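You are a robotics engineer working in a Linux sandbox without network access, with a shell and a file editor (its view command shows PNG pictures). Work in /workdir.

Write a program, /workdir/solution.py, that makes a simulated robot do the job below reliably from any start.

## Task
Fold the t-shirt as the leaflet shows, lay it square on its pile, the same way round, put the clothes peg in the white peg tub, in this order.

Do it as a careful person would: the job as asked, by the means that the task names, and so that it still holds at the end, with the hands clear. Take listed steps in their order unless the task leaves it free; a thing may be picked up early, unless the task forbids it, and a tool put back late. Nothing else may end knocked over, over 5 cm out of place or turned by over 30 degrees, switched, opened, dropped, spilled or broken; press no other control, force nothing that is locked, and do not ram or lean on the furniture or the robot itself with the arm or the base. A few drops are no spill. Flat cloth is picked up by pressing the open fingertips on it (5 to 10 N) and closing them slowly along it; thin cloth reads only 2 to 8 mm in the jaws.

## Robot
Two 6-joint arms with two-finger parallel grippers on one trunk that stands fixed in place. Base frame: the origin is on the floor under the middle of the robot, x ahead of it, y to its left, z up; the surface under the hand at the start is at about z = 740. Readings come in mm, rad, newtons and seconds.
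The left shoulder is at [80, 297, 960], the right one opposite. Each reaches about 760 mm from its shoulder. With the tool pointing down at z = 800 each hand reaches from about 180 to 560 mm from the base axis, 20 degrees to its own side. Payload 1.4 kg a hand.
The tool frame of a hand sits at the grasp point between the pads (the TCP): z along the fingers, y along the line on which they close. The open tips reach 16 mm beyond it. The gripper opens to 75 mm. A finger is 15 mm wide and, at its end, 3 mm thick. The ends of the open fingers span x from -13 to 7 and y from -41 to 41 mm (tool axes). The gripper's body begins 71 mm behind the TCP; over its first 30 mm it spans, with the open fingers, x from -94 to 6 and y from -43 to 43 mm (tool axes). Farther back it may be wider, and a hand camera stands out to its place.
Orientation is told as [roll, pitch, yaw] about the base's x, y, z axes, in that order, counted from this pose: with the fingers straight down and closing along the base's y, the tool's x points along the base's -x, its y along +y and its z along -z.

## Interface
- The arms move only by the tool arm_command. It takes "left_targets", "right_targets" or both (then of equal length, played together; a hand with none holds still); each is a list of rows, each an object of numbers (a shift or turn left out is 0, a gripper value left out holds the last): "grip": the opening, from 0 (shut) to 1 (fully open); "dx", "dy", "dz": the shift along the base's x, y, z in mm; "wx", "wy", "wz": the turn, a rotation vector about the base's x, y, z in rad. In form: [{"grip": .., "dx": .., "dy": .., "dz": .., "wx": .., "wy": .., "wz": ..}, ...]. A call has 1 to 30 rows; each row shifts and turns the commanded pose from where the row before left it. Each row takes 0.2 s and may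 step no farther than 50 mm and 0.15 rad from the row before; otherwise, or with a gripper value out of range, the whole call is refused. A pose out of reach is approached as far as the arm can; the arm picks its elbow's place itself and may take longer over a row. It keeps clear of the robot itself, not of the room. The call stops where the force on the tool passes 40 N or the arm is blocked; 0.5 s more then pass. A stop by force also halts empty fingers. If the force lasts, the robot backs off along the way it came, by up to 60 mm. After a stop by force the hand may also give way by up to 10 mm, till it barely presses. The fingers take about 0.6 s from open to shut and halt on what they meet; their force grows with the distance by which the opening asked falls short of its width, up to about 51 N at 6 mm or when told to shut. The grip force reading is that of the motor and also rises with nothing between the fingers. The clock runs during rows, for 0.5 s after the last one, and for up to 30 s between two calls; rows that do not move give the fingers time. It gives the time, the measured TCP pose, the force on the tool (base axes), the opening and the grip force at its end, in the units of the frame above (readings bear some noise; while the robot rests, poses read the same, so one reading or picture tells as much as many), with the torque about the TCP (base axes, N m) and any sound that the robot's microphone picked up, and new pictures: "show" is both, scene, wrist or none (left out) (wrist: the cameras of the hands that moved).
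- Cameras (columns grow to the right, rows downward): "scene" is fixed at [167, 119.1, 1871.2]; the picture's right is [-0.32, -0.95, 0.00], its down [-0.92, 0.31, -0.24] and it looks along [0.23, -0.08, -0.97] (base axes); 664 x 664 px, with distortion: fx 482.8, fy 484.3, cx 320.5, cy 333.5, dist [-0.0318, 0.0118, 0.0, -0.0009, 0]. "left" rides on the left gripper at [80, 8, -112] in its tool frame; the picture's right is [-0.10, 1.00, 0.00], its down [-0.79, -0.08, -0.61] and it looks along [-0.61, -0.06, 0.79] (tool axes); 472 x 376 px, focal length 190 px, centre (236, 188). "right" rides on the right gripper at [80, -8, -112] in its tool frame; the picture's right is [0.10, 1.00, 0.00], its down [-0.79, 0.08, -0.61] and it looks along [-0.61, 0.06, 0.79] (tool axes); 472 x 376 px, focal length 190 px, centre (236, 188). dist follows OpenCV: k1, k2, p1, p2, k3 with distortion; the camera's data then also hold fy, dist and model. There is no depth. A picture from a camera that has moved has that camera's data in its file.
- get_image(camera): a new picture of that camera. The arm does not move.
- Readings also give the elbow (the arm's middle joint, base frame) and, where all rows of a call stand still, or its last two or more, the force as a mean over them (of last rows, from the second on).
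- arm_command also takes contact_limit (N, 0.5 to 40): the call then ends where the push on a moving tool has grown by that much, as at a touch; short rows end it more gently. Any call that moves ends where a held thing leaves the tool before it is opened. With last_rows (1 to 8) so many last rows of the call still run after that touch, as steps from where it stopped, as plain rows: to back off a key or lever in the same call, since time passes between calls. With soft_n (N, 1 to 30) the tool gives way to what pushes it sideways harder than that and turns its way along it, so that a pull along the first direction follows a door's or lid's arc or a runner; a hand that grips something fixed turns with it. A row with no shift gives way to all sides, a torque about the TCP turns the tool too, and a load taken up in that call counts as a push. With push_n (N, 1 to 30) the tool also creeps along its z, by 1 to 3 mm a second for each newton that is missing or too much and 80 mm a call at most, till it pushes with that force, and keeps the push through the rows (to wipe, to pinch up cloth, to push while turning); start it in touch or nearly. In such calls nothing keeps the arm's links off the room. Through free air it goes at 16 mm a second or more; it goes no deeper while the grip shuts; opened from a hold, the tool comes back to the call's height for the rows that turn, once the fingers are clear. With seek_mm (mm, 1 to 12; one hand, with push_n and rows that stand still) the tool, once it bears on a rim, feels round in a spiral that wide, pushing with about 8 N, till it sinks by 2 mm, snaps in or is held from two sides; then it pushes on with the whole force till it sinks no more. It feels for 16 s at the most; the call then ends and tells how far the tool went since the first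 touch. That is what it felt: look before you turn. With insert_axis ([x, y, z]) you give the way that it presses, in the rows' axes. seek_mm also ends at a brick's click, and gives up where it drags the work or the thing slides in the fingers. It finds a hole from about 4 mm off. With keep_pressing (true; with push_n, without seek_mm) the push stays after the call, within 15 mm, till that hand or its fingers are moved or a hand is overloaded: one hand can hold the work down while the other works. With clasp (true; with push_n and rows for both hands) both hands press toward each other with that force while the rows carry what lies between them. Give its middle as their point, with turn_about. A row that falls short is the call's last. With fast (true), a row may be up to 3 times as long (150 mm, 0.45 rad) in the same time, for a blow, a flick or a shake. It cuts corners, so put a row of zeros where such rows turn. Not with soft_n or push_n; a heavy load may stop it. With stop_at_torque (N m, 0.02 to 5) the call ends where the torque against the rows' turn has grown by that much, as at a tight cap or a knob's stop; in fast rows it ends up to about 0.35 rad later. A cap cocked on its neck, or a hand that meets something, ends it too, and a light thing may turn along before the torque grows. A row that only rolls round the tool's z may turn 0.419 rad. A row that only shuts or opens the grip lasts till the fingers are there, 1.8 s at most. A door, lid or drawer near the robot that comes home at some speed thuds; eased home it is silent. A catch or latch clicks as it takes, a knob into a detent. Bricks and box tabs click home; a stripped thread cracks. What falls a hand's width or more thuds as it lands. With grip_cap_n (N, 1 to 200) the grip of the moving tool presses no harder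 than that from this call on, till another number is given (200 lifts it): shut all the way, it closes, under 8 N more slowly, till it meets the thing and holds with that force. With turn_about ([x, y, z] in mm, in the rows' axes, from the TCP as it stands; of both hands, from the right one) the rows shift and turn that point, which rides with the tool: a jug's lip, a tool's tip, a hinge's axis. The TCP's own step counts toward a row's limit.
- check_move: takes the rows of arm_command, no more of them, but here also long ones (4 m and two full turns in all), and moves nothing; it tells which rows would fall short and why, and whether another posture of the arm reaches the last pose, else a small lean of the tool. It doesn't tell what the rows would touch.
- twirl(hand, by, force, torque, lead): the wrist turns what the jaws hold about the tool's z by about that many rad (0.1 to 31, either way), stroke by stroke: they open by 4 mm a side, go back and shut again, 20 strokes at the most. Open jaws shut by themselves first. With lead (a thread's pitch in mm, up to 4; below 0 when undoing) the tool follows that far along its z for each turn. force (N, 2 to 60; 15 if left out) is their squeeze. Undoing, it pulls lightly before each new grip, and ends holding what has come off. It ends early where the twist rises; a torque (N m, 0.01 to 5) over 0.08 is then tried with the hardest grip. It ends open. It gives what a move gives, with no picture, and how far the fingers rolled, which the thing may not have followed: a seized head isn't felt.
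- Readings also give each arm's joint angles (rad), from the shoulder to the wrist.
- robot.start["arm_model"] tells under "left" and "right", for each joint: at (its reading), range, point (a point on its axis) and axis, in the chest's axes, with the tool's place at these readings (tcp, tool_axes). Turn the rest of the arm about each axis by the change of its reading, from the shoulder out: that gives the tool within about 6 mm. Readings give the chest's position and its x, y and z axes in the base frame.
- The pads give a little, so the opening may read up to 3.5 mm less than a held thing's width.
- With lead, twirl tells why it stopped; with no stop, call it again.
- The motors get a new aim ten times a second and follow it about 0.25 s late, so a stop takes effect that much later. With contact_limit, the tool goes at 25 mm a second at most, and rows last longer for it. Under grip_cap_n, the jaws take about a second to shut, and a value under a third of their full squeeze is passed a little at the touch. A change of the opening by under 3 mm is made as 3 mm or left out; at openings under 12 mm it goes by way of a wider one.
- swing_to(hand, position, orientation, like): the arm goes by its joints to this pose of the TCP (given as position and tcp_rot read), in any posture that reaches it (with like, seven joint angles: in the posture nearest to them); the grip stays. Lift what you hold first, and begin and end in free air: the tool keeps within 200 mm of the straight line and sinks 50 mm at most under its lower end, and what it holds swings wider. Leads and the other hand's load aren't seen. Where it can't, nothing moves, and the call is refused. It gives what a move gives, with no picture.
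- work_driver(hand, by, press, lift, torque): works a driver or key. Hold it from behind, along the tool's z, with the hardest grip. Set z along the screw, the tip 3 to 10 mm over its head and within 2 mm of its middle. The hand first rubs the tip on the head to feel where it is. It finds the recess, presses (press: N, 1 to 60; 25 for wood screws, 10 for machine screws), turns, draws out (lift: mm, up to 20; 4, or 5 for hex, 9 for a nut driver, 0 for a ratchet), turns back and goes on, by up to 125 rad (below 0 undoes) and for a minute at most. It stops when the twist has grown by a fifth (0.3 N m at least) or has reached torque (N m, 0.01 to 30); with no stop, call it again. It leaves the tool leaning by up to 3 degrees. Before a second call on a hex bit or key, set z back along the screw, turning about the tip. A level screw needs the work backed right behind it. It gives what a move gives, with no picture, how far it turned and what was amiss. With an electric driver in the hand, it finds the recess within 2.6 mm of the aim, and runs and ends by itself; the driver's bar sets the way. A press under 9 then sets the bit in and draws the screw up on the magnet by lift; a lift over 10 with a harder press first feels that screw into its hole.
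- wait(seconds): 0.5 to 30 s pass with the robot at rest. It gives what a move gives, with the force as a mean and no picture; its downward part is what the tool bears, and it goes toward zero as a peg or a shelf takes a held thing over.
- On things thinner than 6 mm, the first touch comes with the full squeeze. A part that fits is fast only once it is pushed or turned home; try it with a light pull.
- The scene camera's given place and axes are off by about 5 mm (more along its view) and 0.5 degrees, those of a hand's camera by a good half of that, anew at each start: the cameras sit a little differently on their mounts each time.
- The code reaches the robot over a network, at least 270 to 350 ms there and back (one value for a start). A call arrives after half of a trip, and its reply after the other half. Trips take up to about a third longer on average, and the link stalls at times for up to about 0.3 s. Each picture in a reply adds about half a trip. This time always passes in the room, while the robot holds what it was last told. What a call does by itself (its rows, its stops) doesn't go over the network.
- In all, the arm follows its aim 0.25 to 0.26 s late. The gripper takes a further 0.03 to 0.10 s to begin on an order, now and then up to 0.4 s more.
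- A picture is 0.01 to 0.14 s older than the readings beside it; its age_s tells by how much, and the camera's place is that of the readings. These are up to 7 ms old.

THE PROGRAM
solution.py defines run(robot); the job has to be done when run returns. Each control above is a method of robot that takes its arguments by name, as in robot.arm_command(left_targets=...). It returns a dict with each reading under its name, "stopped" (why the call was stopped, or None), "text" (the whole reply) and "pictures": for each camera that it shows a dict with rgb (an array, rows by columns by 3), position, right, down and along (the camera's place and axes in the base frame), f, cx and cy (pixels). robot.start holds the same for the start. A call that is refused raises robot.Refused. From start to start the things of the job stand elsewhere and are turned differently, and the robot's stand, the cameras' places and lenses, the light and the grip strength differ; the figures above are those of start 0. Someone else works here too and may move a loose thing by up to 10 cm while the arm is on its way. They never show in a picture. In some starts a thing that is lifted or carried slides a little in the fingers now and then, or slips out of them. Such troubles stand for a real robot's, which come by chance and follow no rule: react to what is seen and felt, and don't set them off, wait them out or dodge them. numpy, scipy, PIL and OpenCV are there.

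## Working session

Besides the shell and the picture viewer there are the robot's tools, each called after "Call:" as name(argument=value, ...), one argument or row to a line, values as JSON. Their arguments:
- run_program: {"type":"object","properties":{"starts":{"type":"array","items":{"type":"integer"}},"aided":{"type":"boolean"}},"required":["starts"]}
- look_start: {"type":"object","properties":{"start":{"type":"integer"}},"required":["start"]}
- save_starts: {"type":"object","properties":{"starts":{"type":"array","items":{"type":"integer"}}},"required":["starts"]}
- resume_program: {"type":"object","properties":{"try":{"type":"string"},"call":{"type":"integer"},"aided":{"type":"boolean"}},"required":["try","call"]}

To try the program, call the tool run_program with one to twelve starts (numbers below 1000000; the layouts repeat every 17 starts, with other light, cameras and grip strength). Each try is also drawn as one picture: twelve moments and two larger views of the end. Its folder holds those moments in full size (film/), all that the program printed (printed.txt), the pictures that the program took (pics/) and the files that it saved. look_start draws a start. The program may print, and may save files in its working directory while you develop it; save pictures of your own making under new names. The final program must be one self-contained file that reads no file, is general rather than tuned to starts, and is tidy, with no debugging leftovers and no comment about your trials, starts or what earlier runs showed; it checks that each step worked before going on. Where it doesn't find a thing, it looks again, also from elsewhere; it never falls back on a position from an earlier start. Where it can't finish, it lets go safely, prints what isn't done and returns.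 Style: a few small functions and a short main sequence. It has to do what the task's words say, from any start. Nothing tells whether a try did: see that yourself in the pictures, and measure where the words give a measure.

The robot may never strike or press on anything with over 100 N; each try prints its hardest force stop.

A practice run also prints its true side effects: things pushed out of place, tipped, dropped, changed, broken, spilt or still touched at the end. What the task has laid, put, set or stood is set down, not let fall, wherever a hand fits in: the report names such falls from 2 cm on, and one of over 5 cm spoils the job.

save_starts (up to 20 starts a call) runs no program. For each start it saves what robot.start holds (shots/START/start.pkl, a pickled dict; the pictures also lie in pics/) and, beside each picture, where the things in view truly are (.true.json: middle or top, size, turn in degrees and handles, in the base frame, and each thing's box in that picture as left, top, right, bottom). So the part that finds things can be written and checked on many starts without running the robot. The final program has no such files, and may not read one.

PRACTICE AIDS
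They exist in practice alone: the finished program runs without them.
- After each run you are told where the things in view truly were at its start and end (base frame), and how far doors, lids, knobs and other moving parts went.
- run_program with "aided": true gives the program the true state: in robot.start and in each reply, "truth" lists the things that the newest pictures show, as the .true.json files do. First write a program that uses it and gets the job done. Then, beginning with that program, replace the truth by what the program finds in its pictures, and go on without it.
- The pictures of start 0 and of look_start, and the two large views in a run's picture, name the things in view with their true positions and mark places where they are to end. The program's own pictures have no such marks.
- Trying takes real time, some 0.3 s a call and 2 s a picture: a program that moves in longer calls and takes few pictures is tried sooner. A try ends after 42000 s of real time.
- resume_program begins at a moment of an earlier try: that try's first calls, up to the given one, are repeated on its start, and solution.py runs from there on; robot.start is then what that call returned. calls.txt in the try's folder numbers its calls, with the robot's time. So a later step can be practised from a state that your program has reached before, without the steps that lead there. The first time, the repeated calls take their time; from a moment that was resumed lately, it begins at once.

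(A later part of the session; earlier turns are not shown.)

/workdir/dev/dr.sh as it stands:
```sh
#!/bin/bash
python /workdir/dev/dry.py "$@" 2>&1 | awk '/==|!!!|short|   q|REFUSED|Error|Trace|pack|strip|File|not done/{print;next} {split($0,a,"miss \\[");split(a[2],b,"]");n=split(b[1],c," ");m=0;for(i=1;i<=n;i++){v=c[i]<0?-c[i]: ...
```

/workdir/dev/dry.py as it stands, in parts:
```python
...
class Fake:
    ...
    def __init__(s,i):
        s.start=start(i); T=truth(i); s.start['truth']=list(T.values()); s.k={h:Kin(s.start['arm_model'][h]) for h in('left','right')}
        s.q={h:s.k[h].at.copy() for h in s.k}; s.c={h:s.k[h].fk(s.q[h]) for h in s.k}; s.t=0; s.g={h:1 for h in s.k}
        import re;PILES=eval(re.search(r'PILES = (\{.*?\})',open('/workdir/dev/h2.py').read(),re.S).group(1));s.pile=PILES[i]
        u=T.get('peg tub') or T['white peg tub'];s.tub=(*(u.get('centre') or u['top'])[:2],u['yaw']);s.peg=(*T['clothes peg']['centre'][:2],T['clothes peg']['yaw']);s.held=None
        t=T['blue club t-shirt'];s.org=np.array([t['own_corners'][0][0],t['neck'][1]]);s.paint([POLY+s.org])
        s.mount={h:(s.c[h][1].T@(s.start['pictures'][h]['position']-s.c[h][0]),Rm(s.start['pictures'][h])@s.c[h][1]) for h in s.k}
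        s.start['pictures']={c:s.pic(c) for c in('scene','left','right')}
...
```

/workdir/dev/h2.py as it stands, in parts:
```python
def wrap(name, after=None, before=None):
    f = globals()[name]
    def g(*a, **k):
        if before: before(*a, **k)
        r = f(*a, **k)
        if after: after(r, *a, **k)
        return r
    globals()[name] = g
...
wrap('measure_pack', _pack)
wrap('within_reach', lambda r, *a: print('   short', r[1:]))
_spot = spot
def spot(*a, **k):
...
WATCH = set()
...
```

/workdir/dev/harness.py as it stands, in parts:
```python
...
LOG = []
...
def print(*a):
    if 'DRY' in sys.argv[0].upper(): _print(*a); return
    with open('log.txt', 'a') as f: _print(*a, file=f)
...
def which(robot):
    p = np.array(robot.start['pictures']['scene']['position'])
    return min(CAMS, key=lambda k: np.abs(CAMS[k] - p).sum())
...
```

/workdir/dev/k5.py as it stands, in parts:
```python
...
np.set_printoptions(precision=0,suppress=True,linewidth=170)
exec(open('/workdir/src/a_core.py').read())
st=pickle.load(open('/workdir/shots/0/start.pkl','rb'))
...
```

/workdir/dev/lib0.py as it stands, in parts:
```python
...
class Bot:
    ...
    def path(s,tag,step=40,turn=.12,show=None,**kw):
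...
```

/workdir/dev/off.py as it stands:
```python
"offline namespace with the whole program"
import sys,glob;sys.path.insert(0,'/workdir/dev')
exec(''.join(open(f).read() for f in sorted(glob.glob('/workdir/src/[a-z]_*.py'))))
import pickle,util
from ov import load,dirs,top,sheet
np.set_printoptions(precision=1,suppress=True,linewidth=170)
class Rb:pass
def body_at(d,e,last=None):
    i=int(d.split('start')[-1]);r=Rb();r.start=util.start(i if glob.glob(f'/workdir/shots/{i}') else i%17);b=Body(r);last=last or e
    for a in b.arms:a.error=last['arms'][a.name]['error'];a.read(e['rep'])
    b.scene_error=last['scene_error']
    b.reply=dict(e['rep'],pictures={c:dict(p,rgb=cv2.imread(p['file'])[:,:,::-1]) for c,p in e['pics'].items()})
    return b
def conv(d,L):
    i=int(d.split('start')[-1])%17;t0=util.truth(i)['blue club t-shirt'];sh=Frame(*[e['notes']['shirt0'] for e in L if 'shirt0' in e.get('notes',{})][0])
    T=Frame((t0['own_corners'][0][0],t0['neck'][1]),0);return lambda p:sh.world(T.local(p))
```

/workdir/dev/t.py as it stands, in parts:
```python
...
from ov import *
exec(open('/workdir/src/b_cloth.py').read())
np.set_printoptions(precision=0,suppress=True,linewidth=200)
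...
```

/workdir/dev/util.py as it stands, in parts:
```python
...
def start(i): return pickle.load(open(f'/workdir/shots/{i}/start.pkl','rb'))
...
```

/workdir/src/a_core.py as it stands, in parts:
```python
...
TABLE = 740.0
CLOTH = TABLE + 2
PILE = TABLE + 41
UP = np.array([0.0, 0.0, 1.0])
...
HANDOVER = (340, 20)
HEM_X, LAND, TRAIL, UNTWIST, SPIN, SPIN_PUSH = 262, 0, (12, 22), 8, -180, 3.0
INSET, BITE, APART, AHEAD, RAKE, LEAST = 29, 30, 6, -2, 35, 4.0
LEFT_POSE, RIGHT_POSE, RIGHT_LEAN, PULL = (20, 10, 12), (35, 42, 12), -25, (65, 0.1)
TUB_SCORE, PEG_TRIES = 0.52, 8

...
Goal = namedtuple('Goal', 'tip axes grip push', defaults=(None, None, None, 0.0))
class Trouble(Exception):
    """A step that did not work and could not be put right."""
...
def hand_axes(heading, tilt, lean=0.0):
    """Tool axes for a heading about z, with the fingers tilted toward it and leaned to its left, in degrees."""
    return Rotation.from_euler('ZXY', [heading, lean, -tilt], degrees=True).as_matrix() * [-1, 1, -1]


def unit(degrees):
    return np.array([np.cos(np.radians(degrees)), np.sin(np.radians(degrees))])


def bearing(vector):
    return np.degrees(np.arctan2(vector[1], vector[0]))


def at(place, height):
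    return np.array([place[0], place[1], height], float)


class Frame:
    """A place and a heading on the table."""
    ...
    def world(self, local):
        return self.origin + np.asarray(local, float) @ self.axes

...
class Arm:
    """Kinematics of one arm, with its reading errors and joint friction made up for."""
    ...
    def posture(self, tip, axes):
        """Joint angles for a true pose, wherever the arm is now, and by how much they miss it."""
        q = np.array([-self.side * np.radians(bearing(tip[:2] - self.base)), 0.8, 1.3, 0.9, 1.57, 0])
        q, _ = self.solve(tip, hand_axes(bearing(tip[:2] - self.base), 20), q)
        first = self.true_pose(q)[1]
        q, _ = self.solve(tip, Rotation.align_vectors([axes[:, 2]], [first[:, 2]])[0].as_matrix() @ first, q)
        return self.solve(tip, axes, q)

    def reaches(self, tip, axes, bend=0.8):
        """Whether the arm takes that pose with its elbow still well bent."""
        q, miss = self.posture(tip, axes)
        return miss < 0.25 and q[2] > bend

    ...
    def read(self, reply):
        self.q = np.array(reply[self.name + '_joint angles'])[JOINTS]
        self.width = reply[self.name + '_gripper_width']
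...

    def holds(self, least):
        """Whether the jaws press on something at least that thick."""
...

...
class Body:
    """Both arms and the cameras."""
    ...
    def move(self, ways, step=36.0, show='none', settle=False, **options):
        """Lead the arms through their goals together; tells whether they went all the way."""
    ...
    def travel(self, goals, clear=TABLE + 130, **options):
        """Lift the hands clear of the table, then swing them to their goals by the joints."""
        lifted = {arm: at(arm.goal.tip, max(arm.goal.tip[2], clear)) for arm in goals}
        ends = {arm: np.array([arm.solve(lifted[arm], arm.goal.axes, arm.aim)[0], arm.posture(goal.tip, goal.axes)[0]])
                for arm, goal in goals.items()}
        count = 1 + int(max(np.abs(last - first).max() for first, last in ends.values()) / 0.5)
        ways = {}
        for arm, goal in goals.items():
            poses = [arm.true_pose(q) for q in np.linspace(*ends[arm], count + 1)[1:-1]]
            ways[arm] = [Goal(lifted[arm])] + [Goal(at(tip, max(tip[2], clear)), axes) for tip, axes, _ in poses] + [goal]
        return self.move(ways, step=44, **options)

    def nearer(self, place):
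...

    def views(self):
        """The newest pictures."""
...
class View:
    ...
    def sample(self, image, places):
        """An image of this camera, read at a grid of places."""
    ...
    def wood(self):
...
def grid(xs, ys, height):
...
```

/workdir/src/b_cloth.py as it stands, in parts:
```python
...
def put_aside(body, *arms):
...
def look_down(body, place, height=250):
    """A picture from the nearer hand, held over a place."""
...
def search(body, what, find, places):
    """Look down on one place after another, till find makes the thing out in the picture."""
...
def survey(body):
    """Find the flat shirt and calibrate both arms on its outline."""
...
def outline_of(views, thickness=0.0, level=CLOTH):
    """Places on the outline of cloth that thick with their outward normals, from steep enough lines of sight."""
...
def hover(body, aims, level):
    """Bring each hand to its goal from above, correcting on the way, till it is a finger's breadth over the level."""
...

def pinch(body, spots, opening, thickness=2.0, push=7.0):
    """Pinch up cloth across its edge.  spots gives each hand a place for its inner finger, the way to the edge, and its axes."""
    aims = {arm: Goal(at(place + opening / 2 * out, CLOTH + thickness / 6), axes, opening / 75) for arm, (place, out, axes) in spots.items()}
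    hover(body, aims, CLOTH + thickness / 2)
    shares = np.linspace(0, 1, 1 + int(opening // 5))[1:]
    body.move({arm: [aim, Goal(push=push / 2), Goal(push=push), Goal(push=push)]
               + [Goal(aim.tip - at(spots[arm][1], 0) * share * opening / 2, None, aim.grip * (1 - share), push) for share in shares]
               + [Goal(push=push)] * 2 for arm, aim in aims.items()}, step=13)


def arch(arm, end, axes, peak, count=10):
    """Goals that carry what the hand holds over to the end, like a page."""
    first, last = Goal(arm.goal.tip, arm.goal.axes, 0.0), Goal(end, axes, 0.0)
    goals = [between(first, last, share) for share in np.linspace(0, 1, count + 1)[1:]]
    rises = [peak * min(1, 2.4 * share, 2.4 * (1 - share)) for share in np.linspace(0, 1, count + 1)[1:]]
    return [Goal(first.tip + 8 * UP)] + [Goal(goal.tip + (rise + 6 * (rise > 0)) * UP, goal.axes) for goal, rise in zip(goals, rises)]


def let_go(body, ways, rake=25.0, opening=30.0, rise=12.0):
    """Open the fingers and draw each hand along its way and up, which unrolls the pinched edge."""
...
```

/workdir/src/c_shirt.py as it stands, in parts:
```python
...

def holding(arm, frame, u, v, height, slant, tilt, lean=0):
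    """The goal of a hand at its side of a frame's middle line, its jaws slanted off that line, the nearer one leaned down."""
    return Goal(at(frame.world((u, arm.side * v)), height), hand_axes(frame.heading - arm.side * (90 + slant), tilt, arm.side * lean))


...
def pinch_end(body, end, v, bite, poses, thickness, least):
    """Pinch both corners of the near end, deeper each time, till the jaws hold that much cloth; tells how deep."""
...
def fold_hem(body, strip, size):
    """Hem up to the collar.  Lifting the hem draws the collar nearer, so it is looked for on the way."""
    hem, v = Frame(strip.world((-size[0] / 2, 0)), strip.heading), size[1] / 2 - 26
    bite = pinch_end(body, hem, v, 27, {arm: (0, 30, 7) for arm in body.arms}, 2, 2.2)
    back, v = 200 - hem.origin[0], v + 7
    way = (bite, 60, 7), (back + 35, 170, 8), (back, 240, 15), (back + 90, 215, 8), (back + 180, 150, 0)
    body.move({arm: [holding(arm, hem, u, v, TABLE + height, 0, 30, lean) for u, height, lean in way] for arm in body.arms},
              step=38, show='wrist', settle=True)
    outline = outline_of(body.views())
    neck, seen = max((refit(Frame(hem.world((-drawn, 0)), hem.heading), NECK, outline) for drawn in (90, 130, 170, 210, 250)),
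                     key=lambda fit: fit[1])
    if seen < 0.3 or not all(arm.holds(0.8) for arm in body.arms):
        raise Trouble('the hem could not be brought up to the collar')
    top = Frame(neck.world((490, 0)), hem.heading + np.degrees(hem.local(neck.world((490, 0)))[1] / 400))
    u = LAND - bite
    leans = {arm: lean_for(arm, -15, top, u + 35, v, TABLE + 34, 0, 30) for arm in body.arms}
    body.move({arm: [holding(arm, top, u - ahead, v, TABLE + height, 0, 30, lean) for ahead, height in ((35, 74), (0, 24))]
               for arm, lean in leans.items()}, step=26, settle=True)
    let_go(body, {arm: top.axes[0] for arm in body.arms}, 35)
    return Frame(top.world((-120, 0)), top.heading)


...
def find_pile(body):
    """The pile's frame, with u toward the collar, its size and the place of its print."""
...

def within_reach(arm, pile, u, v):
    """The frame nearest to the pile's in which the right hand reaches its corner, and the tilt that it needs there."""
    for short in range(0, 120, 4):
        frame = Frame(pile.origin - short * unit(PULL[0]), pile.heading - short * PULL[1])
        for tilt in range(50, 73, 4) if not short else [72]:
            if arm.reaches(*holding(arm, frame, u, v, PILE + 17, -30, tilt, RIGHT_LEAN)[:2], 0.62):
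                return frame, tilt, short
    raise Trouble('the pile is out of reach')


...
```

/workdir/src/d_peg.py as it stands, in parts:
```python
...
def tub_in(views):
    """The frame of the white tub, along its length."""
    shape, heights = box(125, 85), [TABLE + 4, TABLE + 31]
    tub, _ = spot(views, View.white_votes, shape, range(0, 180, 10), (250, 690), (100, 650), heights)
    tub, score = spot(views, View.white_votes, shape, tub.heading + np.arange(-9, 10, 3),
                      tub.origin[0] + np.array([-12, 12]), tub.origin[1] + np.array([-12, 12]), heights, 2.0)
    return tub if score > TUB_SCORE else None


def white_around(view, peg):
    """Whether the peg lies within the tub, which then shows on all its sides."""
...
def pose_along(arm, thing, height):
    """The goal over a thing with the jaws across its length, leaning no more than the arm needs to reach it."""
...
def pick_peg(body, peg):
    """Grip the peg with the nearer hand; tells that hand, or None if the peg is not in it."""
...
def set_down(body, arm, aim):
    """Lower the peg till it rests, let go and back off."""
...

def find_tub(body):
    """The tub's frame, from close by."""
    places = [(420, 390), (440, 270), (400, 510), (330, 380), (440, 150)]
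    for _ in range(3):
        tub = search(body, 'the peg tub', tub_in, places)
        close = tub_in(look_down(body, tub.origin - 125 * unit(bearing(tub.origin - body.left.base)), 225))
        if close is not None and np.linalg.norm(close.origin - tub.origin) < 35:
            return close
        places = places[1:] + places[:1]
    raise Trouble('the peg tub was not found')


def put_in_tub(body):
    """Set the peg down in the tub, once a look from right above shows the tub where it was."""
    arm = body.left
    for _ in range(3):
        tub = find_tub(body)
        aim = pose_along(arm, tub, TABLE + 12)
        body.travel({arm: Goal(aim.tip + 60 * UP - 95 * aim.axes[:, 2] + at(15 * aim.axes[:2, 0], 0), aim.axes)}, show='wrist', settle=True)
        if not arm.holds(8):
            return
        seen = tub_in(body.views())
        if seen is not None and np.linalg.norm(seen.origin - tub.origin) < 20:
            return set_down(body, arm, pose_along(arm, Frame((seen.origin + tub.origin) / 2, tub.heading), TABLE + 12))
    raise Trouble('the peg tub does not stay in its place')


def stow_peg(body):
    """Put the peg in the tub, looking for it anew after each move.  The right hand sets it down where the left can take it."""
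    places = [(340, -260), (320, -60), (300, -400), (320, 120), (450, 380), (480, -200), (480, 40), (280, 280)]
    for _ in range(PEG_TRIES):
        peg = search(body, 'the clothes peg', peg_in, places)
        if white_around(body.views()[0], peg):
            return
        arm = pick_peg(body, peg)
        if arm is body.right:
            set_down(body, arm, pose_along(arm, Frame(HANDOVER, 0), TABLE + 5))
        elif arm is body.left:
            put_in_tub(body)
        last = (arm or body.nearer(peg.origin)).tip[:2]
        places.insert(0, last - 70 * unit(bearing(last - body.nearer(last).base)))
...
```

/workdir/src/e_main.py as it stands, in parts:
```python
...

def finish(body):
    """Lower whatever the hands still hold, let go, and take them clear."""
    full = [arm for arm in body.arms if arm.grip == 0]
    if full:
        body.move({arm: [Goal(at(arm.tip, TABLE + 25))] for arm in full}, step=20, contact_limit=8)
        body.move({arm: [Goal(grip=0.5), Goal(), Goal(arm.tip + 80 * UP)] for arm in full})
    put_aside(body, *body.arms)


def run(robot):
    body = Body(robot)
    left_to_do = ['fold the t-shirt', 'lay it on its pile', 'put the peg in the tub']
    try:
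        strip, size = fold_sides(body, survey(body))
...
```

```bash
cd /workdir; cp -r src /tmp/src_014; python - <<'E'
import re
def sub(f,a,b):
    s=open(f).read(); assert s.count(a)==1,(f,a,s.count(a)); open(f,'w').write(s.replace(a,b))
def cut(f,a,z,b):
    s=open(f).read(); i=s.index(a); j=s.index(z,i) if z else len(s); open(f,'w').write(s[:i]+b+s[j:])
cut('src/a_core.py','HEM_X, LAND','TUB_SCORE','''HEM_X, LAND, TRAIL, UNTWIST, SPIN, SPIN_PUSH = 285, 0, (12, 22), 8, -180, 3.0
HEM_LEAN, HEM_BITE, HEM_PUSH = 9, 28, 7
INSET, BITE, APART, LEAN, PUSH, TILTS = 25, 36, 5, 3, 6, (-8, 40)
OVER, SINK, AHEAD, LOW, END_LEAN, RAKE, NEAREST = 12, 0, 0, 15, 12, 30, 200
''')
cut('src/b_cloth.py','def pinch(','def arch','''def pinch(body, spots, opening, thickness=2.0, push=7.0):
    """Pinch up cloth across its edge.  spots gives each hand a place for its inner finger, the way to the edge, and its axes."""
    def closing(arm, share, force):
        place, out, axes = spots[arm]
        return Goal(at(place + (1 - share) * opening / 2 * out, CLOTH + thickness / 6), axes, (1 - share) * opening / 75, force)

    hover(body, {arm: closing(arm, 0, 0) for arm in spots}, CLOTH + thickness / 2)
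    done = 0
    for force in push, push - 2, push - 4:
        steps = [(done, 0), (done, force / 2), (done, force)] + [
            (share, force) for share in np.r_[np.linspace(done, 1, 1 + int((1 - done) * opening // 5)), 1, 1]]
        if body.move({arm: [closing(arm, *step) for step in steps] for arm in spots}, step=13):
            return
        done = np.clip(1 - max(arm.width for arm in spots) / opening, 0, 1)


''')
cut('src/c_shirt.py','def holding','    outline = outline_of(body.views())\n    neck','''def pinch_end(body, end, corners, bite, lean, thickness, push, least):
    """Pinch both corners of an end, deeper each time, till the jaws hold that much cloth; tells how deep.

    The end's frame points into the cloth; corners gives each hand its v, its heading from that frame's, and its tilt.
    """
    body.travel({arm: Goal(at(end.world((50, 1.3 * v)), TABLE + 150), hand_axes(end.heading + heading, tilt))
                 for arm, (v, heading, tilt) in corners.items()})
    empty, bites = body.arms, {}
    for more in 0, 4, 8:
        bites.update({arm: bite + more for arm in empty})
        spots = {arm: (end.world((bites[arm], v)), -end.axes[0], hand_axes(end.heading + heading, tilt, -np.sign(heading) * (lean + more / 4)))
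                 for arm, (v, heading, tilt) in corners.items() if arm in empty}
        pinch(body, spots, bite + 7 + thickness / 4 + 1.5 * more, thickness, push)
        body.move({arm: [Goal(arm.goal.tip + 10 * UP), Goal()] for arm in empty})
        empty = [arm for arm in empty if not arm.holds(least if more < 8 else 0.8)]
        if not empty:
            return bites
        let_go(body, {arm: -end.axes[0] for arm in empty}, 0, 30, 14)
    raise Trouble('the end of the t-shirt could not be picked up')


def holding(arm, frame, u, v, height, tilt, lean):
    """The goal of a hand that holds the hem at its side of a frame's middle line, with the nearer finger leaned down."""
    return Goal(at(frame.world((u, arm.side * v)), TABLE + height), hand_axes(frame.heading - arm.side * 90, tilt, arm.side * lean))


def fold_hem(body, strip, size):
    """Hem up to the collar.  Lifting the hem draws the collar nearer, so it is looked for on the way."""
    hem, v = Frame(strip.world((-size[0] / 2, 0)), strip.heading), size[1] / 2 - 26
    corners = {arm: (arm.side * v, -arm.side * 90, 27 - arm.side * max(hem.origin[1] / 7, -13)) for arm in body.arms}
    bites = pinch_end(body, hem, corners, HEM_BITE, HEM_LEAN, 2, HEM_PUSH, 2.4)
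    back, v = 200 - hem.origin[0], v + 7
    way = (HEM_BITE, 60, 7), (back + 45, 170, 8), (back, 240, 15), (back + 90, 215, 8), (back + 180, 150, 0)
    body.move({arm: [holding(arm, hem, u, v, height, 30, lean) for u, height, lean in way] for arm in body.arms},
              step=38, show='wrist', settle=True)
''')
cut('src/c_shirt.py','    u = LAND - bite\n','    let_go(body, {arm: top.axes[0]','''    ways = {}
    for arm, bite in bites.items():
        lean = next((lean for lean in range(-15, 45, 5) if arm.reaches(*holding(arm, top, 35 - bite, v, 34, 30, lean)[:2])), 45)
        ways[arm] = [holding(arm, top, LAND - bite - ahead, v, height, 30, lean) for ahead, height in ((35, 74), (0, 24))]
    body.move(ways, step=26, settle=True)
''')
sub('src/c_shirt.py','(90, 130, 170, 210, 250)','(110, 150, 190, 230, 270)')
cut('src/c_shirt.py','def within_reach',None,'''def stretched(arm, tip, heading, tilt, lean):
    """The goal at a place, with the hand turned toward the line of the arm no more than its reach needs; and whether that is enough."""
    line, most = bearing(tip[:2] - arm.base), min(72 + (tip[2] - PILE) / 5, 95)
    for share in np.linspace(0, 1, 13):
        goal = Goal(tip, hand_axes(heading + share ** 2 * (line - heading), tilt + share * (most - tilt), lean))
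        if arm.reaches(*goal[:2], 0.58):
            return goal, True
    return goal, False


def lay_on_pile(body, pack, size, pile):
    """Lift the pack by its fold and lay it on the pile from the far edge on, which turns it over."""
    tilts, v = dict(zip(body.arms, TILTS)), size[1] / 2 - INSET
    fold = Frame(pack.world((size[0] / 2, 0)), pack.heading + 180)
    bites = pinch_end(body, fold, {arm: (-arm.side * v, -90, tilts[arm]) for arm in body.arms}, BITE, LEAN, 24, PUSH, 2.4)
    bite, v = np.mean(list(bites.values())), v + APART
    span, far = size[0] - bite, size[0] / 2 + AHEAD

    def carrying(arm, frame, u, height, lean, skew=0.0):
        """With skew the pack hangs aslant to the left, beyond the reach of the right hand."""
        shift = skew * min(height - PILE, span)
        more = (1 + arm.side) * v * shift / span
        return stretched(arm, at(frame.world((u + more, arm.side * v - shift)), height + more), frame.heading + 90, tilts[arm], lean)

    def lead(frame, steps, skew=0.0, **options):
        body.move({arm: [carrying(arm, frame, *step, skew)[0] for step in steps] for arm in body.arms}, **options)
        if not all(arm.holds(0.8) for arm in body.arms):
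            raise Trouble('the t-shirt slipped out of the fingers')

    top = PILE + span + 42
    skew = next((skew for skew in np.arange(0, SKEW, 0.02) if carrying(body.right, pile, far + OVER, top - 15, 0, skew)[1]), SKEW)
    lead(pack, [(span - far - back, height, LEAN) for back, height in ((8, TABLE + 50), (40, TABLE + 130), (85, TABLE + 205), (95, top))], step=36)
    lead(pile, [(far + OVER, top, 0), (far + OVER, top, 0)], skew, step=36)
    way = (0, 1.07 - SINK), (0.12, 0.95 - SINK), (0.43, 0.72 - SINK), (0.7, 0.48 - SINK / 2), (0.89, 0.26)
    lead(pile, [(far + OVER - back * (span + OVER), PILE + up * span, back * END_LEAN) for back, up in way], skew, step=30, settle=True)
    for back, height in (7, LOW + 14), (0, LOW):
        lead(pile, [(far - span + back, PILE + height, END_LEAN)], step=12, settle=True)
    room = min(arm.goal.tip[0] for arm in body.arms) - NEAREST
    let_go(body, {arm: -pile.axes[0] for arm in body.arms}, np.clip(room - 13, 0, RAKE), 26)
''')
sub('src/a_core.py','TUB_SCORE, PEG_TRIES = 0.52, 8','TUB_SCORE, PEG_TRIES, SKEW = 0.52, 8, 0.24')
cut('src/d_peg.py','def find_tub',None,'''def find_tub(body):
    """The tub's frame, from close by if what the hand holds does not hide it."""
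    tub = search(body, 'the peg tub', tub_in, [(420, 390), (440, 270), (400, 510), (330, 380), (440, 150)])
    close = tub_in(look_down(body, tub.origin - 125 * unit(bearing(tub.origin - body.left.base)), 225))
    return tub if close is None else close


def tub_below(view, tub):
    """Whether white shows where the tub should be, and hardly any table."""
    places = grid(np.arange(-50, 51.0, 3), np.arange(-33, 34.0, 3), TABLE + 20)
    places[..., :2] = tub.world(places[..., :2])
    white, table = ((view.sample(mask, places) > 0.5).sum() for mask in (view.white(), view.wood() & ~view.white()))
    return white > 60 and white > 4 * table


def put_in_tub(body, tub):
    """Set the peg down in the tub, once a look from right above shows the tub in its place; tells that place."""
    arm = body.left
    for _ in range(3):
        aim = pose_along(arm, tub, TABLE + 12)
        body.travel({arm: Goal(aim.tip + 90 * UP, aim.axes)}, show='wrist', settle=True)
        if not arm.holds(8):
            return tub
        if tub_below(body.views()[0], tub):
            set_down(body, arm, aim)
            return tub
        tub = find_tub(body)
    raise Trouble('the peg tub does not stay in its place')


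def stow_peg(body):
    """Put the peg in the tub, looking for it anew after each move.  The right hand sets it down where the left can take it."""
    places = [(340, -260), (320, -60), (300, -400), (320, 120), (450, 380), (480, -200), (480, 40), (280, 280)]
    tub = find_tub(body)
    for _ in range(PEG_TRIES):
        peg = search(body, 'the clothes peg', peg_in, places)
        if white_around(body.views()[0], peg):
            return
        arm = pick_peg(body, peg)
        if arm is body.right:
            set_down(body, arm, pose_along(arm, Frame(HANDOVER, 0), TABLE + 5))
        elif arm is body.left:
            tub = put_in_tub(body, tub)
        last = (arm or body.nearer(peg.origin)).tip[:2]
        places.insert(0, last - 70 * unit(bearing(last - body.nearer(last).base)))
    raise Trouble('the clothes peg could not be put in the tub')
''')
cut('src/e_main.py','def finish','def run','''def finish(body):
    """Set down whatever the hands still hold, let go, and take them clear."""
    for arm in body.arms:
        if arm.holds(12):
            set_down(body, arm, pose_along(arm, Frame(HANDOVER, 0), TABLE + 5))
    full = [arm for arm in body.arms if arm.grip == 0]
    if full:
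        body.move({arm: [Goal(at(arm.tip, (PILE if arm.tip[1] > 180 else TABLE) + 30))] for arm in full}, step=25)
        body.move({arm: [Goal(grip=0.5), Goal(), Goal(arm.tip + 80 * UP)] for arm in full})
    put_aside(body, *body.arms)


''')
sub('dev/h2.py',"wrap('within_reach', lambda r, *a: print('   short', r[1:]))\n","""wrap('tub_below', lambda r, *a: print('   tub_below', r)); wrap('white_around', lambda r, *a: print('   white_around', r))
""")
E
cat dev/build.py; sed -n '/^def fold_hem/,/^# ---/p' src/c_shirt.py
```

```text
"build.py [experiment] : writes solution.py from src (+ harness + experiment)"
import sys,glob,pickle,os
s=''.join(open(f).read() for f in sorted(glob.glob('/workdir/src/[a-z]_*.py')))
if len(sys.argv)>1:
    s+=open('/workdir/dev/harness.py').read()
    cams={int(os.path.basename(d)):[round(float(x),1) for x in pickle.load(open(d+'/start.pkl','rb'))['pictures']['scene']['position']] for d in glob.glob('/workdir/shots/*')}
    s+=f'CAMS = {{k: np.array(v) for k, v in {cams}.items()}}\n'+''.join(open(f'/workdir/dev/{a}.py').read() for a in sys.argv[1:])
open('/workdir/solution.py','w').write(s)
def fold_hem(body, strip, size):
    """Hem up to the collar.  Lifting the hem draws the collar nearer, so it is looked for on the way."""
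    hem, v = Frame(strip.world((-size[0] / 2, 0)), strip.heading), size[1] / 2 - 26
    corners = {arm: (arm.side * v, -arm.side * 90, 27 - arm.side * max(hem.origin[1] / 7, -13)) for arm in body.arms}
    bites = pinch_end(body, hem, corners, HEM_BITE, HEM_LEAN, 2, HEM_PUSH, 2.4)
    back, v = 200 - hem.origin[0], v + 7
    way = (HEM_BITE, 60, 7), (back + 45, 170, 8), (back, 240, 15), (back + 90, 215, 8), (back + 180, 150, 0)
    body.move({arm: [holding(arm, hem, u, v, height, 30, lean) for u, height, lean in way] for arm in body.arms},
              step=38, show='wrist', settle=True)
    outline = outline_of(body.views())
    neck, seen = max((refit(Frame(hem.world((-drawn, 0)), hem.heading), NECK, outline) for drawn in (110, 150, 190, 230, 270)),
                     key=lambda fit: fit[1])
    if seen < 0.3 or not all(arm.holds(0.8) for arm in body.arms):
        raise Trouble('the hem could not be brought up to the collar')
    top = Frame(neck.world((490, 0)), hem.heading + np.degrees(hem.local(neck.world((490, 0)))[1] / 400))
    ways = {}
    for arm, bite in bites.items():
        lean = next((lean for lean in range(-15, 45, 5) if arm.reaches(*holding(arm, top, 35 - bite, v, 34, 30, lean)[:2])), 45)
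        ways[arm] = [holding(arm, top, LAND - bite - ahead, v, height, 30, lean) for ahead, height in ((35, 74), (0, 24))]
    body.move(ways, step=26, settle=True)
    let_go(body, {arm: top.axes[0] for arm in body.arms}, 35)
    return Frame(top.world((-120, 0)), top.heading)


# ---------------------------------------------------------------- from the table to the pile
```

```bash
cd /workdir; python - <<'E'
def sub(f,a,b):
    s=open(f).read(); assert s.count(a)==1,(f,a,s.count(a)); open(f,'w').write(s.replace(a,b))
sub('src/c_shirt.py',"holding(arm, hem, u, v, height, 30, lean) for u, height, lean in way] for arm in body.arms}","holding(arm, hem, u, v, height, tilts[arm], lean) for u, height, lean in way] for arm in body.arms}")
sub('src/c_shirt.py',"""    corners = {arm: (arm.side * v, -arm.side * 90, 27 - arm.side * max(hem.origin[1] / 7, -13)) for arm in body.arms}
    bites = pinch_end(body, hem, corners,""","""    tilts = {arm: 28 - arm.side * max(hem.origin[1] / 7, -12) for arm in body.arms}
    bites = pinch_end(body, hem, {arm: (arm.side * v, -arm.side * 90, tilts[arm]) for arm in body.arms},""")
sub('src/c_shirt.py',"v, 34, 30, lean)[:2])), 45)","v, 34, tilts[arm], lean)[:2])), 45)")
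sub('src/c_shirt.py',"v, height, 30, lean) for ahead","v, height, tilts[arm], lean) for ahead")
E
cat > dev/x6.py <<'E'
def run(robot):
    n = which(robot); print('variant', n)
    global PEG_TRIES, pinch_end, HANDOVER
    PEG_TRIES = 5
    body = Body(robot); shirt = survey(body)
    def no_pinch(body, end, corners, bite, lean, *a):
        body.travel({arm: Goal(at(end.world((50, 1.3 * v)), TABLE + 150), hand_axes(end.heading + heading, tilt)) for arm, (v, heading, tilt) in corners.items()})
        body.move({arm: [Goal(at(end.world((bite, v)), TABLE + 40), hand_axes(end.heading + heading, tilt, lean), 0.0)] for arm, (v, heading, tilt) in corners.items()}, show='both')
        return {arm: bite for arm in corners}
    pinch_end = no_pinch
    holds = Arm.holds; Arm.holds = lambda self, least: least < 1 or holds(self, least)
    try:
        pile, pile_size, printed = find_pile(body)
        y = np.clip(0, shirt.origin[1] - 45, shirt.origin[1] + 35)
        WATCH.update({'lead', 'let_go'})
        lay_on_pile(body, Frame((395, y), -18 + y / 8), np.array([235., 210]), pile)
        for e in LOG[-6:]: print('   q', e['who'], [np.degrees(e['arms'][h]['q']).round() for h in ('left', 'right')])
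        WATCH.clear()
        put_aside(body, body.right)
    except Trouble as t:
        print('not done', t); finish(body)
    try: stow_peg(body)
    except Trouble as t: print('not done', t)
    finish(body)
E
python dev/build.py h2 x6; (dev/dr.sh 3 12 > /tmp/d1 &  dev/dr.sh 6 2 > /tmp/d2; wait); cat /tmp/d1 /tmp/d2
```

```text
== start 3
   q lead [array([ 45.,  21.,  73.,  83., 142.,  84.]), array([ 31.,   8.,  88.,  56.,  61., -37.])]
   q lead [array([-16.,  37.,  44.,  60., 128.,  37.]), array([ 56.,  76.,  28., -25.,  90.,   0.])]
   q lead [array([-48.,  48.,  66.,  78.,  93.,  42.]), array([ 66.,  76.,  42., -10.,  75.,   6.])]
   q lead [array([-51.,  50.,  72.,  72.,  94.,  39.]), array([68., 82., 36., -9., 78.,  9.])]
   q lead [array([-51.,  50.,  75.,  69.,  95.,  38.]), array([ 69.,  82.,  40., -14.,  81.,  10.])]
   q let_go [array([-56.,  38.,  76.,  79.,  96.,  33.]), array([ 73.,  68.,  50., -11.,  85.,  11.])]
   q peg set (np.float64(336.90162594397776), np.float64(14.6920367974786), np.float64(179.97278878387775)) [336.9  14.8 759. ] tub (632.0, 454.0, -82.0)
   q peg set (np.float64(630.4633810908688), np.float64(452.7876576938806), np.float64(-79.89113986580617)) [624.9 451.7 766.5] tub (632.0, 454.0, -82.0)
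== time 134.8
== start 12
 59 travel    t=31.2 T=98376 l tip [494.9 -19.  891.3] miss [-9.   6.1  1.3] F [0, 0, 0] w 75.0 0 
   q lead [array([ 56.,  26.,  73.,  55., 147.,  56.]), array([ 16.,  -9., 105.,  56.,  61., -37.])]
   q lead [array([ -1.,  25.,  65.,  77., 132.,  70.]), array([ 42.,  57.,  36.,  20.,  52., -15.])]
   q lead [array([-28.,  16., 121.,  56.,  86.,  70.]), array([ 55.,  55.,  59.,  40.,  57., -31.])]
   q lead [array([-29.,  17., 126.,  51.,  87.,  69.]), array([ 56.,  54.,  66.,  34.,  57., -29.])]
   q lead [array([-30.,  18., 128.,  48.,  87.,  69.]), array([ 57.,  54.,  69.,  30.,  57., -29.])]
   q let_go [array([-34.,  -0., 128.,  66.,  88.,  65.]), array([ 61.,  41.,  74.,  36.,  59., -25.])]
   q peg set (np.float64(336.14349050110013), np.float64(17.130453595692703), np.float64(-179.99452928179664)) [336.2  17.2 758.9] tub (605.0, 261.0, -87.0)
   q peg set (np.float64(603.9237050700935), np.float64(263.2285514538138), np.float64(92.95348539740112)) [600.7 263.1 766.2] tub (605.0, 261.0, -87.0)
== time 134.10000000000002
== start 6
   q lead [array([ 45.,  21.,  73.,  83., 142.,  83.]), array([ 31.,   7.,  88.,  55.,  61., -37.])]
   q lead [array([-23.,  29.,  53.,  68., 124.,  45.]), array([ 61.,  71.,  32., -18.,  90.,   0.])]
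   q lead [array([-56.,  38.,  85.,  70.,  94.,  37.]), array([70., 77., 35.,  5., 71.,  2.])]
   q lead [array([-59.,  40.,  89.,  64.,  96.,  34.]), array([72., 80., 35.,  1., 73.,  5.])]
   q lead [array([-60.,  41.,  91.,  61.,  96.,  33.]), array([73., 79., 42., -6., 75.,  7.])]
   q let_go [array([-63.,  32.,  87.,  74.,  96.,  31.]), array([75., 68., 45.,  1., 77.,  7.])]
   q peg set (np.float64(336.2542201230467), np.float64(17.40579708542478), np.float64(179.98730549777432)) [336.3  17.5 759. ] tub (533.0, 503.0, -107.0)
   q peg set (np.float64(532.2090085732342), np.float64(499.9826451224404), np.float64(-106.99490055522928)) [528.3 501.2 767.3] tub (533.0, 503.0, -107.0)
== time 131.8
== start 2
   q lead [array([ 48.,  26.,  66.,  83., 142.,  81.]), array([ 27.,   2.,  95.,  55.,  61., -36.])]
   q lead [array([-15.,  30.,  53.,  82., 112.,  55.]), array([52., 51., 43., 20., 70., -9.])]
   q lead [array([-41.,  27., 104.,  62.,  93.,  40.]), array([68., 66., 39., 36., 74., -2.])]
   q lead [array([-43.,  29., 108.,  57.,  95.,  39.]), array([70., 66., 45., 30., 74., -0.])]
   q lead [array([-44.,  30., 110.,  53.,  95.,  38.]), array([70., 67., 47., 27., 74.,  0.])]
   q let_go [array([-48.,  18., 106.,  68.,  96.,  34.]), array([73., 62., 37., 41., 76.,  2.])]
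   q peg set (np.float64(336.3974463694687), np.float64(17.173051644971757), np.float64(-179.98644592329444)) [336.4  17.3 758.9] tub (566.0, 408.0, -66.0)
   q peg set (np.float64(563.7538894211189), np.float64(410.72648396053114), np.float64(112.97461964092453)) [562.2 410.1 768. ] tub (566.0, 408.0, -66.0)
== time 129.5
```

```bash
cd /workdir; cat > /tmp/ed.py <<'E'
def sub(f,a,b):
    s=open(f).read(); assert s.count(a)==1,(f,a,s.count(a)); open(f,'w').write(s.replace(a,b))
def cut(f,a,z,b):
    s=open(f).read(); i=s.index(a); j=s.index(z,i) if z else len(s); open(f,'w').write(s[:i]+b+s[j:])
E
cp /tmp/ed.py dev/ed.py; python - <<'E'
import sys;sys.path.insert(0,'dev')
from ed import *
cut('src/c_shirt.py','def stretched','def lay_on_pile','''def stretched(arm, tip, heading, tilt, lean):
    """The goal at a place, with the hand turned toward the line of the arm no more than its reach needs; and whether that is enough.

    High up the hand leans, which only bends the cloth in its jaws; low down there is room for a tilt alone.
    """
    line, high = bearing(tip[:2] - arm.base), np.clip((tip[2] - PILE - 20) / 140, 0, 1)
    wanted = np.array([heading, tilt, lean])
    utmost = (1 - high) * np.array([line, 72, lean]) + high * np.array([heading, line - heading + 90, -100])
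    for share in np.linspace(0, 1, 16):
        goal = Goal(tip, hand_axes(*wanted + share ** np.array([3, 2, 1]) * (utmost - wanted)))
        if arm.reaches(*goal[:2], 0.58):
            return goal, True
    return goal, False


''')
sub('src/c_shirt.py',"""    lead(pack, [(span - far - back, height, LEAN) for back, height in ((8, TABLE + 50), (40, TABLE + 130), (85, TABLE + 205), (95, top))], step=36)
    lead(pile, [(far + OVER, top, 0), (far + OVER, top, 0)], skew, step=36)
""","""    way = (8, TABLE + 50, 0), (40, TABLE + 130, -5), (85, TABLE + 205, -20), (95, top, -35)
    lead(pack, [(span - size[0] / 2 - back, height, lean) for back, height, lean in way], step=36)
    lead(pile, [(far + OVER, top, -35), (far + OVER, top, -35)], skew, step=36)
""")
sub('src/c_shirt.py',"PILE + up * span, back * END_LEAN) for","PILE + up * span, back * (END_LEAN + 35) - 35) for")
sub('src/c_shirt.py',"top - 15, 0, skew)[1])","top - 15, -35, skew)[1])")
E
cat > /tmp/a.py <<'E'
import sys;sys.path.insert(0,'/workdir/dev')
from off import *
import off,re
PILES=eval(re.search(r'PILES = (\{.*?\})',open('/workdir/dev/h2.py').read(),re.S).group(1))
r=Rb();r.start=util.start(0)
def ang(a,h):
    e=Rotation.from_matrix(a*[-1,1,-1]).as_euler('ZXY',degrees=True);return '%4d%4d%4d'%(e[0]-h,-e[2],e[1])
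for s in eval(sys.argv[1]):
    b=Body(r);P=PILES[s];pile=Frame(P[:2],P[2])
    def mv(ways,**o):
        for gs in zip(*ways.values()):
            if gs[0].axes is not None: print('  ',' | '.join('%s %s e%d %s'%(g.tip.astype(int),ang(g.axes,P[2]+90),np.degrees(a.posture(g.tip,g.axes)[0][2]),'' if a.reaches(g.tip,g.axes,.55) else 'NO %.1f'%a.posture(g.tip,g.axes)[1]) for a,g in zip(ways,gs)))
    b.move=mv;off.pinch_end=lambda body,end,c,bite,*a:{k:bite for k in c};off.Arm.holds=lambda s,l:True
    print(s,P);lay_on_pile(b,Frame((395,0),-18),np.array([235.,210]),pile)
E
python /tmp/a.py "[3,6,2,12]"
```

```text
3 (375, 496, -2)
   [491  58 790]  -16  -7   0 e61  | [ 438 -103  790]  -16  39   0 e115 
   [460  68 870]  -16  -7  -5 e76  | [408 -93 870]  -15  40  -5 e119 
   [417  81 945]  -16  -8 -20 e100  | [365 -79 945]  -15  39 -19 e126 
   [ 408   85 1022]  -16  -7 -34 e106  | [ 355  -76 1022]  -16  39 -35 e121 
   [ 546  527 1062]    0  -7 -43 e38  | [ 499  358 1022] -180-121 -80 e28 NO 5.8
   [ 546  527 1062]    0  -7 -43 e38  | [ 499  358 1022] -180-121 -80 e28 NO 5.8
   [ 546  527 1034]    0  -7 -39 e36  | [499 358 993] -180-121 -80 e28 NO 3.8
   [ 519  530 1008]    0  -7 -34 e45  | [474 362 970] -179-120 -80 e35 
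   [444 544 953]    0  -7 -14 e47  | [409 375 924]   -1  56 -74 e40 
   [378 557 896]    0  -7  -2 e61  | [353 388 876]   -6  62 -47 e40 
   [329 570 843]    0  -7   6 e70  | [313 400 832]  -11  67 -15 e39 
   [303 583 810]    0  -7  12 e71  | [297 413 810]  -15  72   4 e38 
   [296 583 796]    0  -7  12 e74  | [290 413 796]  -15  72  12 e39 
6 (309, 500, 2)
   [491  58 790]  -20  -7   0 e61  | [ 438 -103  790]  -20  39   0 e115 
   [460  68 870]  -20  -7  -5 e76  | [408 -93 870]  -19  40  -5 e119 
   [417  81 945]  -20  -8 -20 e100  | [365 -79 945]  -19  39 -19 e126 
   [ 408   85 1022]  -20  -7 -34 e106  | [ 355  -76 1022]  -20  39 -35 e121 
   [ 470  550 1056]    0  -7 -35 e45  | [ 442  379 1022] -179-121 -80 e35 
   [ 470  550 1056]    0  -7 -35 e45  | [ 442  379 1022] -179-121 -80 e35 
   [ 470  550 1027]    0  -7 -35 e57  | [442 379 993] -180-123 -84 e34 
   [ 443  551 1002]    0  -7 -29 e62  | [417 380 970]    0  52 -85 e38 
   [370 558 948]    0  -7 -14 e71  | [351 387 924]    0  51 -64 e37 
   [304 565 892]    0  -7  -2 e80  | [294 395 876]   -3  56 -40 e37 
   [256 572 841]    0  -7   6 e87  | [254 402 832]   -6  60 -12 e35 
   [231 582 810]    0  -7  12 e88  | [237 412 810]   -9  64   5 e34 
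   [224 582 796]    0  -7  12 e91  | [230 412 796]  -10  64  12 e34 
2 (323, 381, -10)
   [491  58 790]   -8  -7   0 e61  | [ 438 -103  790]   -8  39   0 e115 
   [460  68 870]   -8  -7  -5 e76  | [408 -93 870]   -7  40  -5 e119 
   [417  81 945]   -8  -8 -20 e100  | [365 -79 945]   -7  39 -19 e126 
   [ 408   85 1022]   -8  -7 -34 e106  | [ 355  -76 1022]   -8  39 -35 e121 
   [ 465  442 1022]    0  -7 -34 e77  | [ 435  274 1022]    0  42 -56 e35 
   [ 465  442 1022]    0  -7 -34 e77  | [ 435  274 1022]    0  42 -56 e35 
   [465 442 993]    0  -7 -34 e84  | [435 274 993]    0  41 -52 e33 
   [440 446 970]    0  -7 -29 e87  | [410 279 970]    0  42 -48 e40 
   [375 457 924]    0  -7 -14 e93  | [346 290 924]    0  41 -29 e35 
   [319 467 876]    0  -7  -2 e100  | [290 300 876]    0  40  -9 e34 
   [280 474 832]    0  -7   6 e106  | [250 307 832]    0  39   6 e38 
   [264 477 810]    0  -7  12 e107  | [234 310 810]    0  39  12 e43 
   [257 478 796]    0  -7  12 e110  | [227 311 796]    0  39  12 e45 
12 (360, 295, 8)
   [491  58 790]  -26  -7   0 e61  | [ 438 -103  790]  -26  39   0 e115 
   [460  68 870]  -26  -7  -5 e76  | [408 -93 870]  -25  40  -5 e119 
   [417  81 945]  -26  -8 -20 e100  | [365 -79 945]  -25  39 -19 e126 
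   [ 408   85 1022]  -26  -7 -34 e106  | [ 355  -76 1022]  -26  39 -35 e121 
   [ 476  397 1022]    0  -7 -35 e95  | [ 500  228 1022]    0  40 -48 e38 
   [ 476  397 1022]    0  -7 -35 e95  | [ 500  228 1022]    0  40 -48 e38 
   [476 397 993]    0  -7 -35 e102  | [500 228 993]    0  40 -43 e36 
   [451 393 970]    0  -8 -29 e105  | [474 225 970]    0  40 -34 e33 
   [386 384 924]    0  -7 -14 e110  | [410 216 924]    0  40 -14 e37 
   [330 376 876]    0  -7  -2 e117  | [353 208 876]    0  39  -2 e53 
   [290 371 832]    0  -7   6 e124  | [314 202 832]    0  40   6 e62 
   [274 368 810]    0  -7  11 e125  | [298 200 810]    0  40  12 e64 
   [267 367 796]    0  -7  11 e128  | [291 199 796]    0  40  12 e68 
```

```bash
cd /workdir; python - <<'E'
import sys;sys.path.insert(0,'dev')
from ed import *
sub('src/c_shirt.py','''        if arm.reaches(*goal[:2], 0.58):
            return goal, True
    return goal, False
''','''        if arm.reaches(*goal[:2], 0.7):
            break
    return goal
''')
sub('src/c_shirt.py',"needs; and whether that is enough.","needs.")
sub('src/c_shirt.py',"carrying(arm, frame, *step, skew)[0]","carrying(arm, frame, *step, skew)")
sub('src/c_shirt.py',"if carrying(body.right, pile, far + OVER, top - 15, -35, skew)[1]), SKEW)","\n                 if body.right.reaches(*carrying(body.right, pile, far + OVER, top - 15, -35, skew)[:2], 0.58)), SKEW)")
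E
sed -i 's/SKEW, 0.02) $/SKEW, 0.02)/' src/c_shirt.py; python dev/build.py h2 x6; (dev/dr.sh 3 > /tmp/d1 &  dev/dr.sh 14 > /tmp/d2; wait); cat /tmp/d1 /tmp/d2
```

```text
== start 3
   q lead [array([ 20.,  -9., 111.,  42.,  86.,  96.]), array([ 46., -12., 118.,  23.,  93., -45.])]
   q lead [array([-39.,  35.,  53.,  56.,  55.,  57.]), array([ 58.,  78.,  28., -18.,  87., -99.])]
   q lead [array([-49.,  45.,  71.,  74.,  90.,  40.]), array([ 71.,  75.,  41.,  -6.,  91., -17.])]
   q lead [array([-51.,  50.,  72.,  72.,  95.,  39.]), array([ 70.,  80.,  40., -13.,  86.,   4.])]
   q lead [array([-51.,  50.,  75.,  69.,  95.,  38.]), array([ 70.,  81.,  41., -15.,  84.,  11.])]
   q let_go [array([-56.,  38.,  76.,  79.,  96.,  33.]), array([ 74.,  67.,  51., -11.,  88.,  12.])]
   q peg set (np.float64(336.8414500377559), np.float64(14.75371507740083), np.float64(179.97248186132)) [336.9  14.8 759.1] tub (632.0, 454.0, -82.0)
   q peg set (np.float64(630.4571020755271), np.float64(452.8125362036947), np.float64(-79.88825232072196)) [624.9 451.8 766.5] tub (632.0, 454.0, -82.0)
== time 136.0
== start 14
   q lead [array([ 20.,  -9., 111.,  42.,  86.,  95.]), array([ 47., -12., 118.,  23.,  93., -45.])]
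   q lead [array([-42.,  26.,  63.,  64.,  65.,  61.]), array([ 61.,  76.,  36., -28.,  93., -98.])]
   q lead [array([-52.,  28., 100.,  62.,  89.,  47.]), array([ 68.,  68.,  44.,  16.,  76., -22.])]
   q lead [array([-54.,  32., 102.,  60.,  93.,  46.]), array([67., 71., 45., 10., 68., -7.])]
   q lead [array([-55.,  33., 104.,  56.,  93.,  45.]), array([66., 72., 46.,  7., 65., -3.])]
   q let_go [array([-60.,  20., 104.,  70.,  94.,  41.]), array([70., 59., 54., 12., 68., -1.])]
   q peg set (np.float64(336.3406342844957), np.float64(17.210472413573175), np.float64(-179.9977178527549)) [336.4  17.3 759. ] tub (560.0, 517.0, -87.0)
   q peg set (np.float64(559.6027142725978), np.float64(514.3726454360393), np.float64(-86.94200723433849)) [555.5 514.2 767.2] tub (560.0, 517.0, -87.0)
== time 130.9
```

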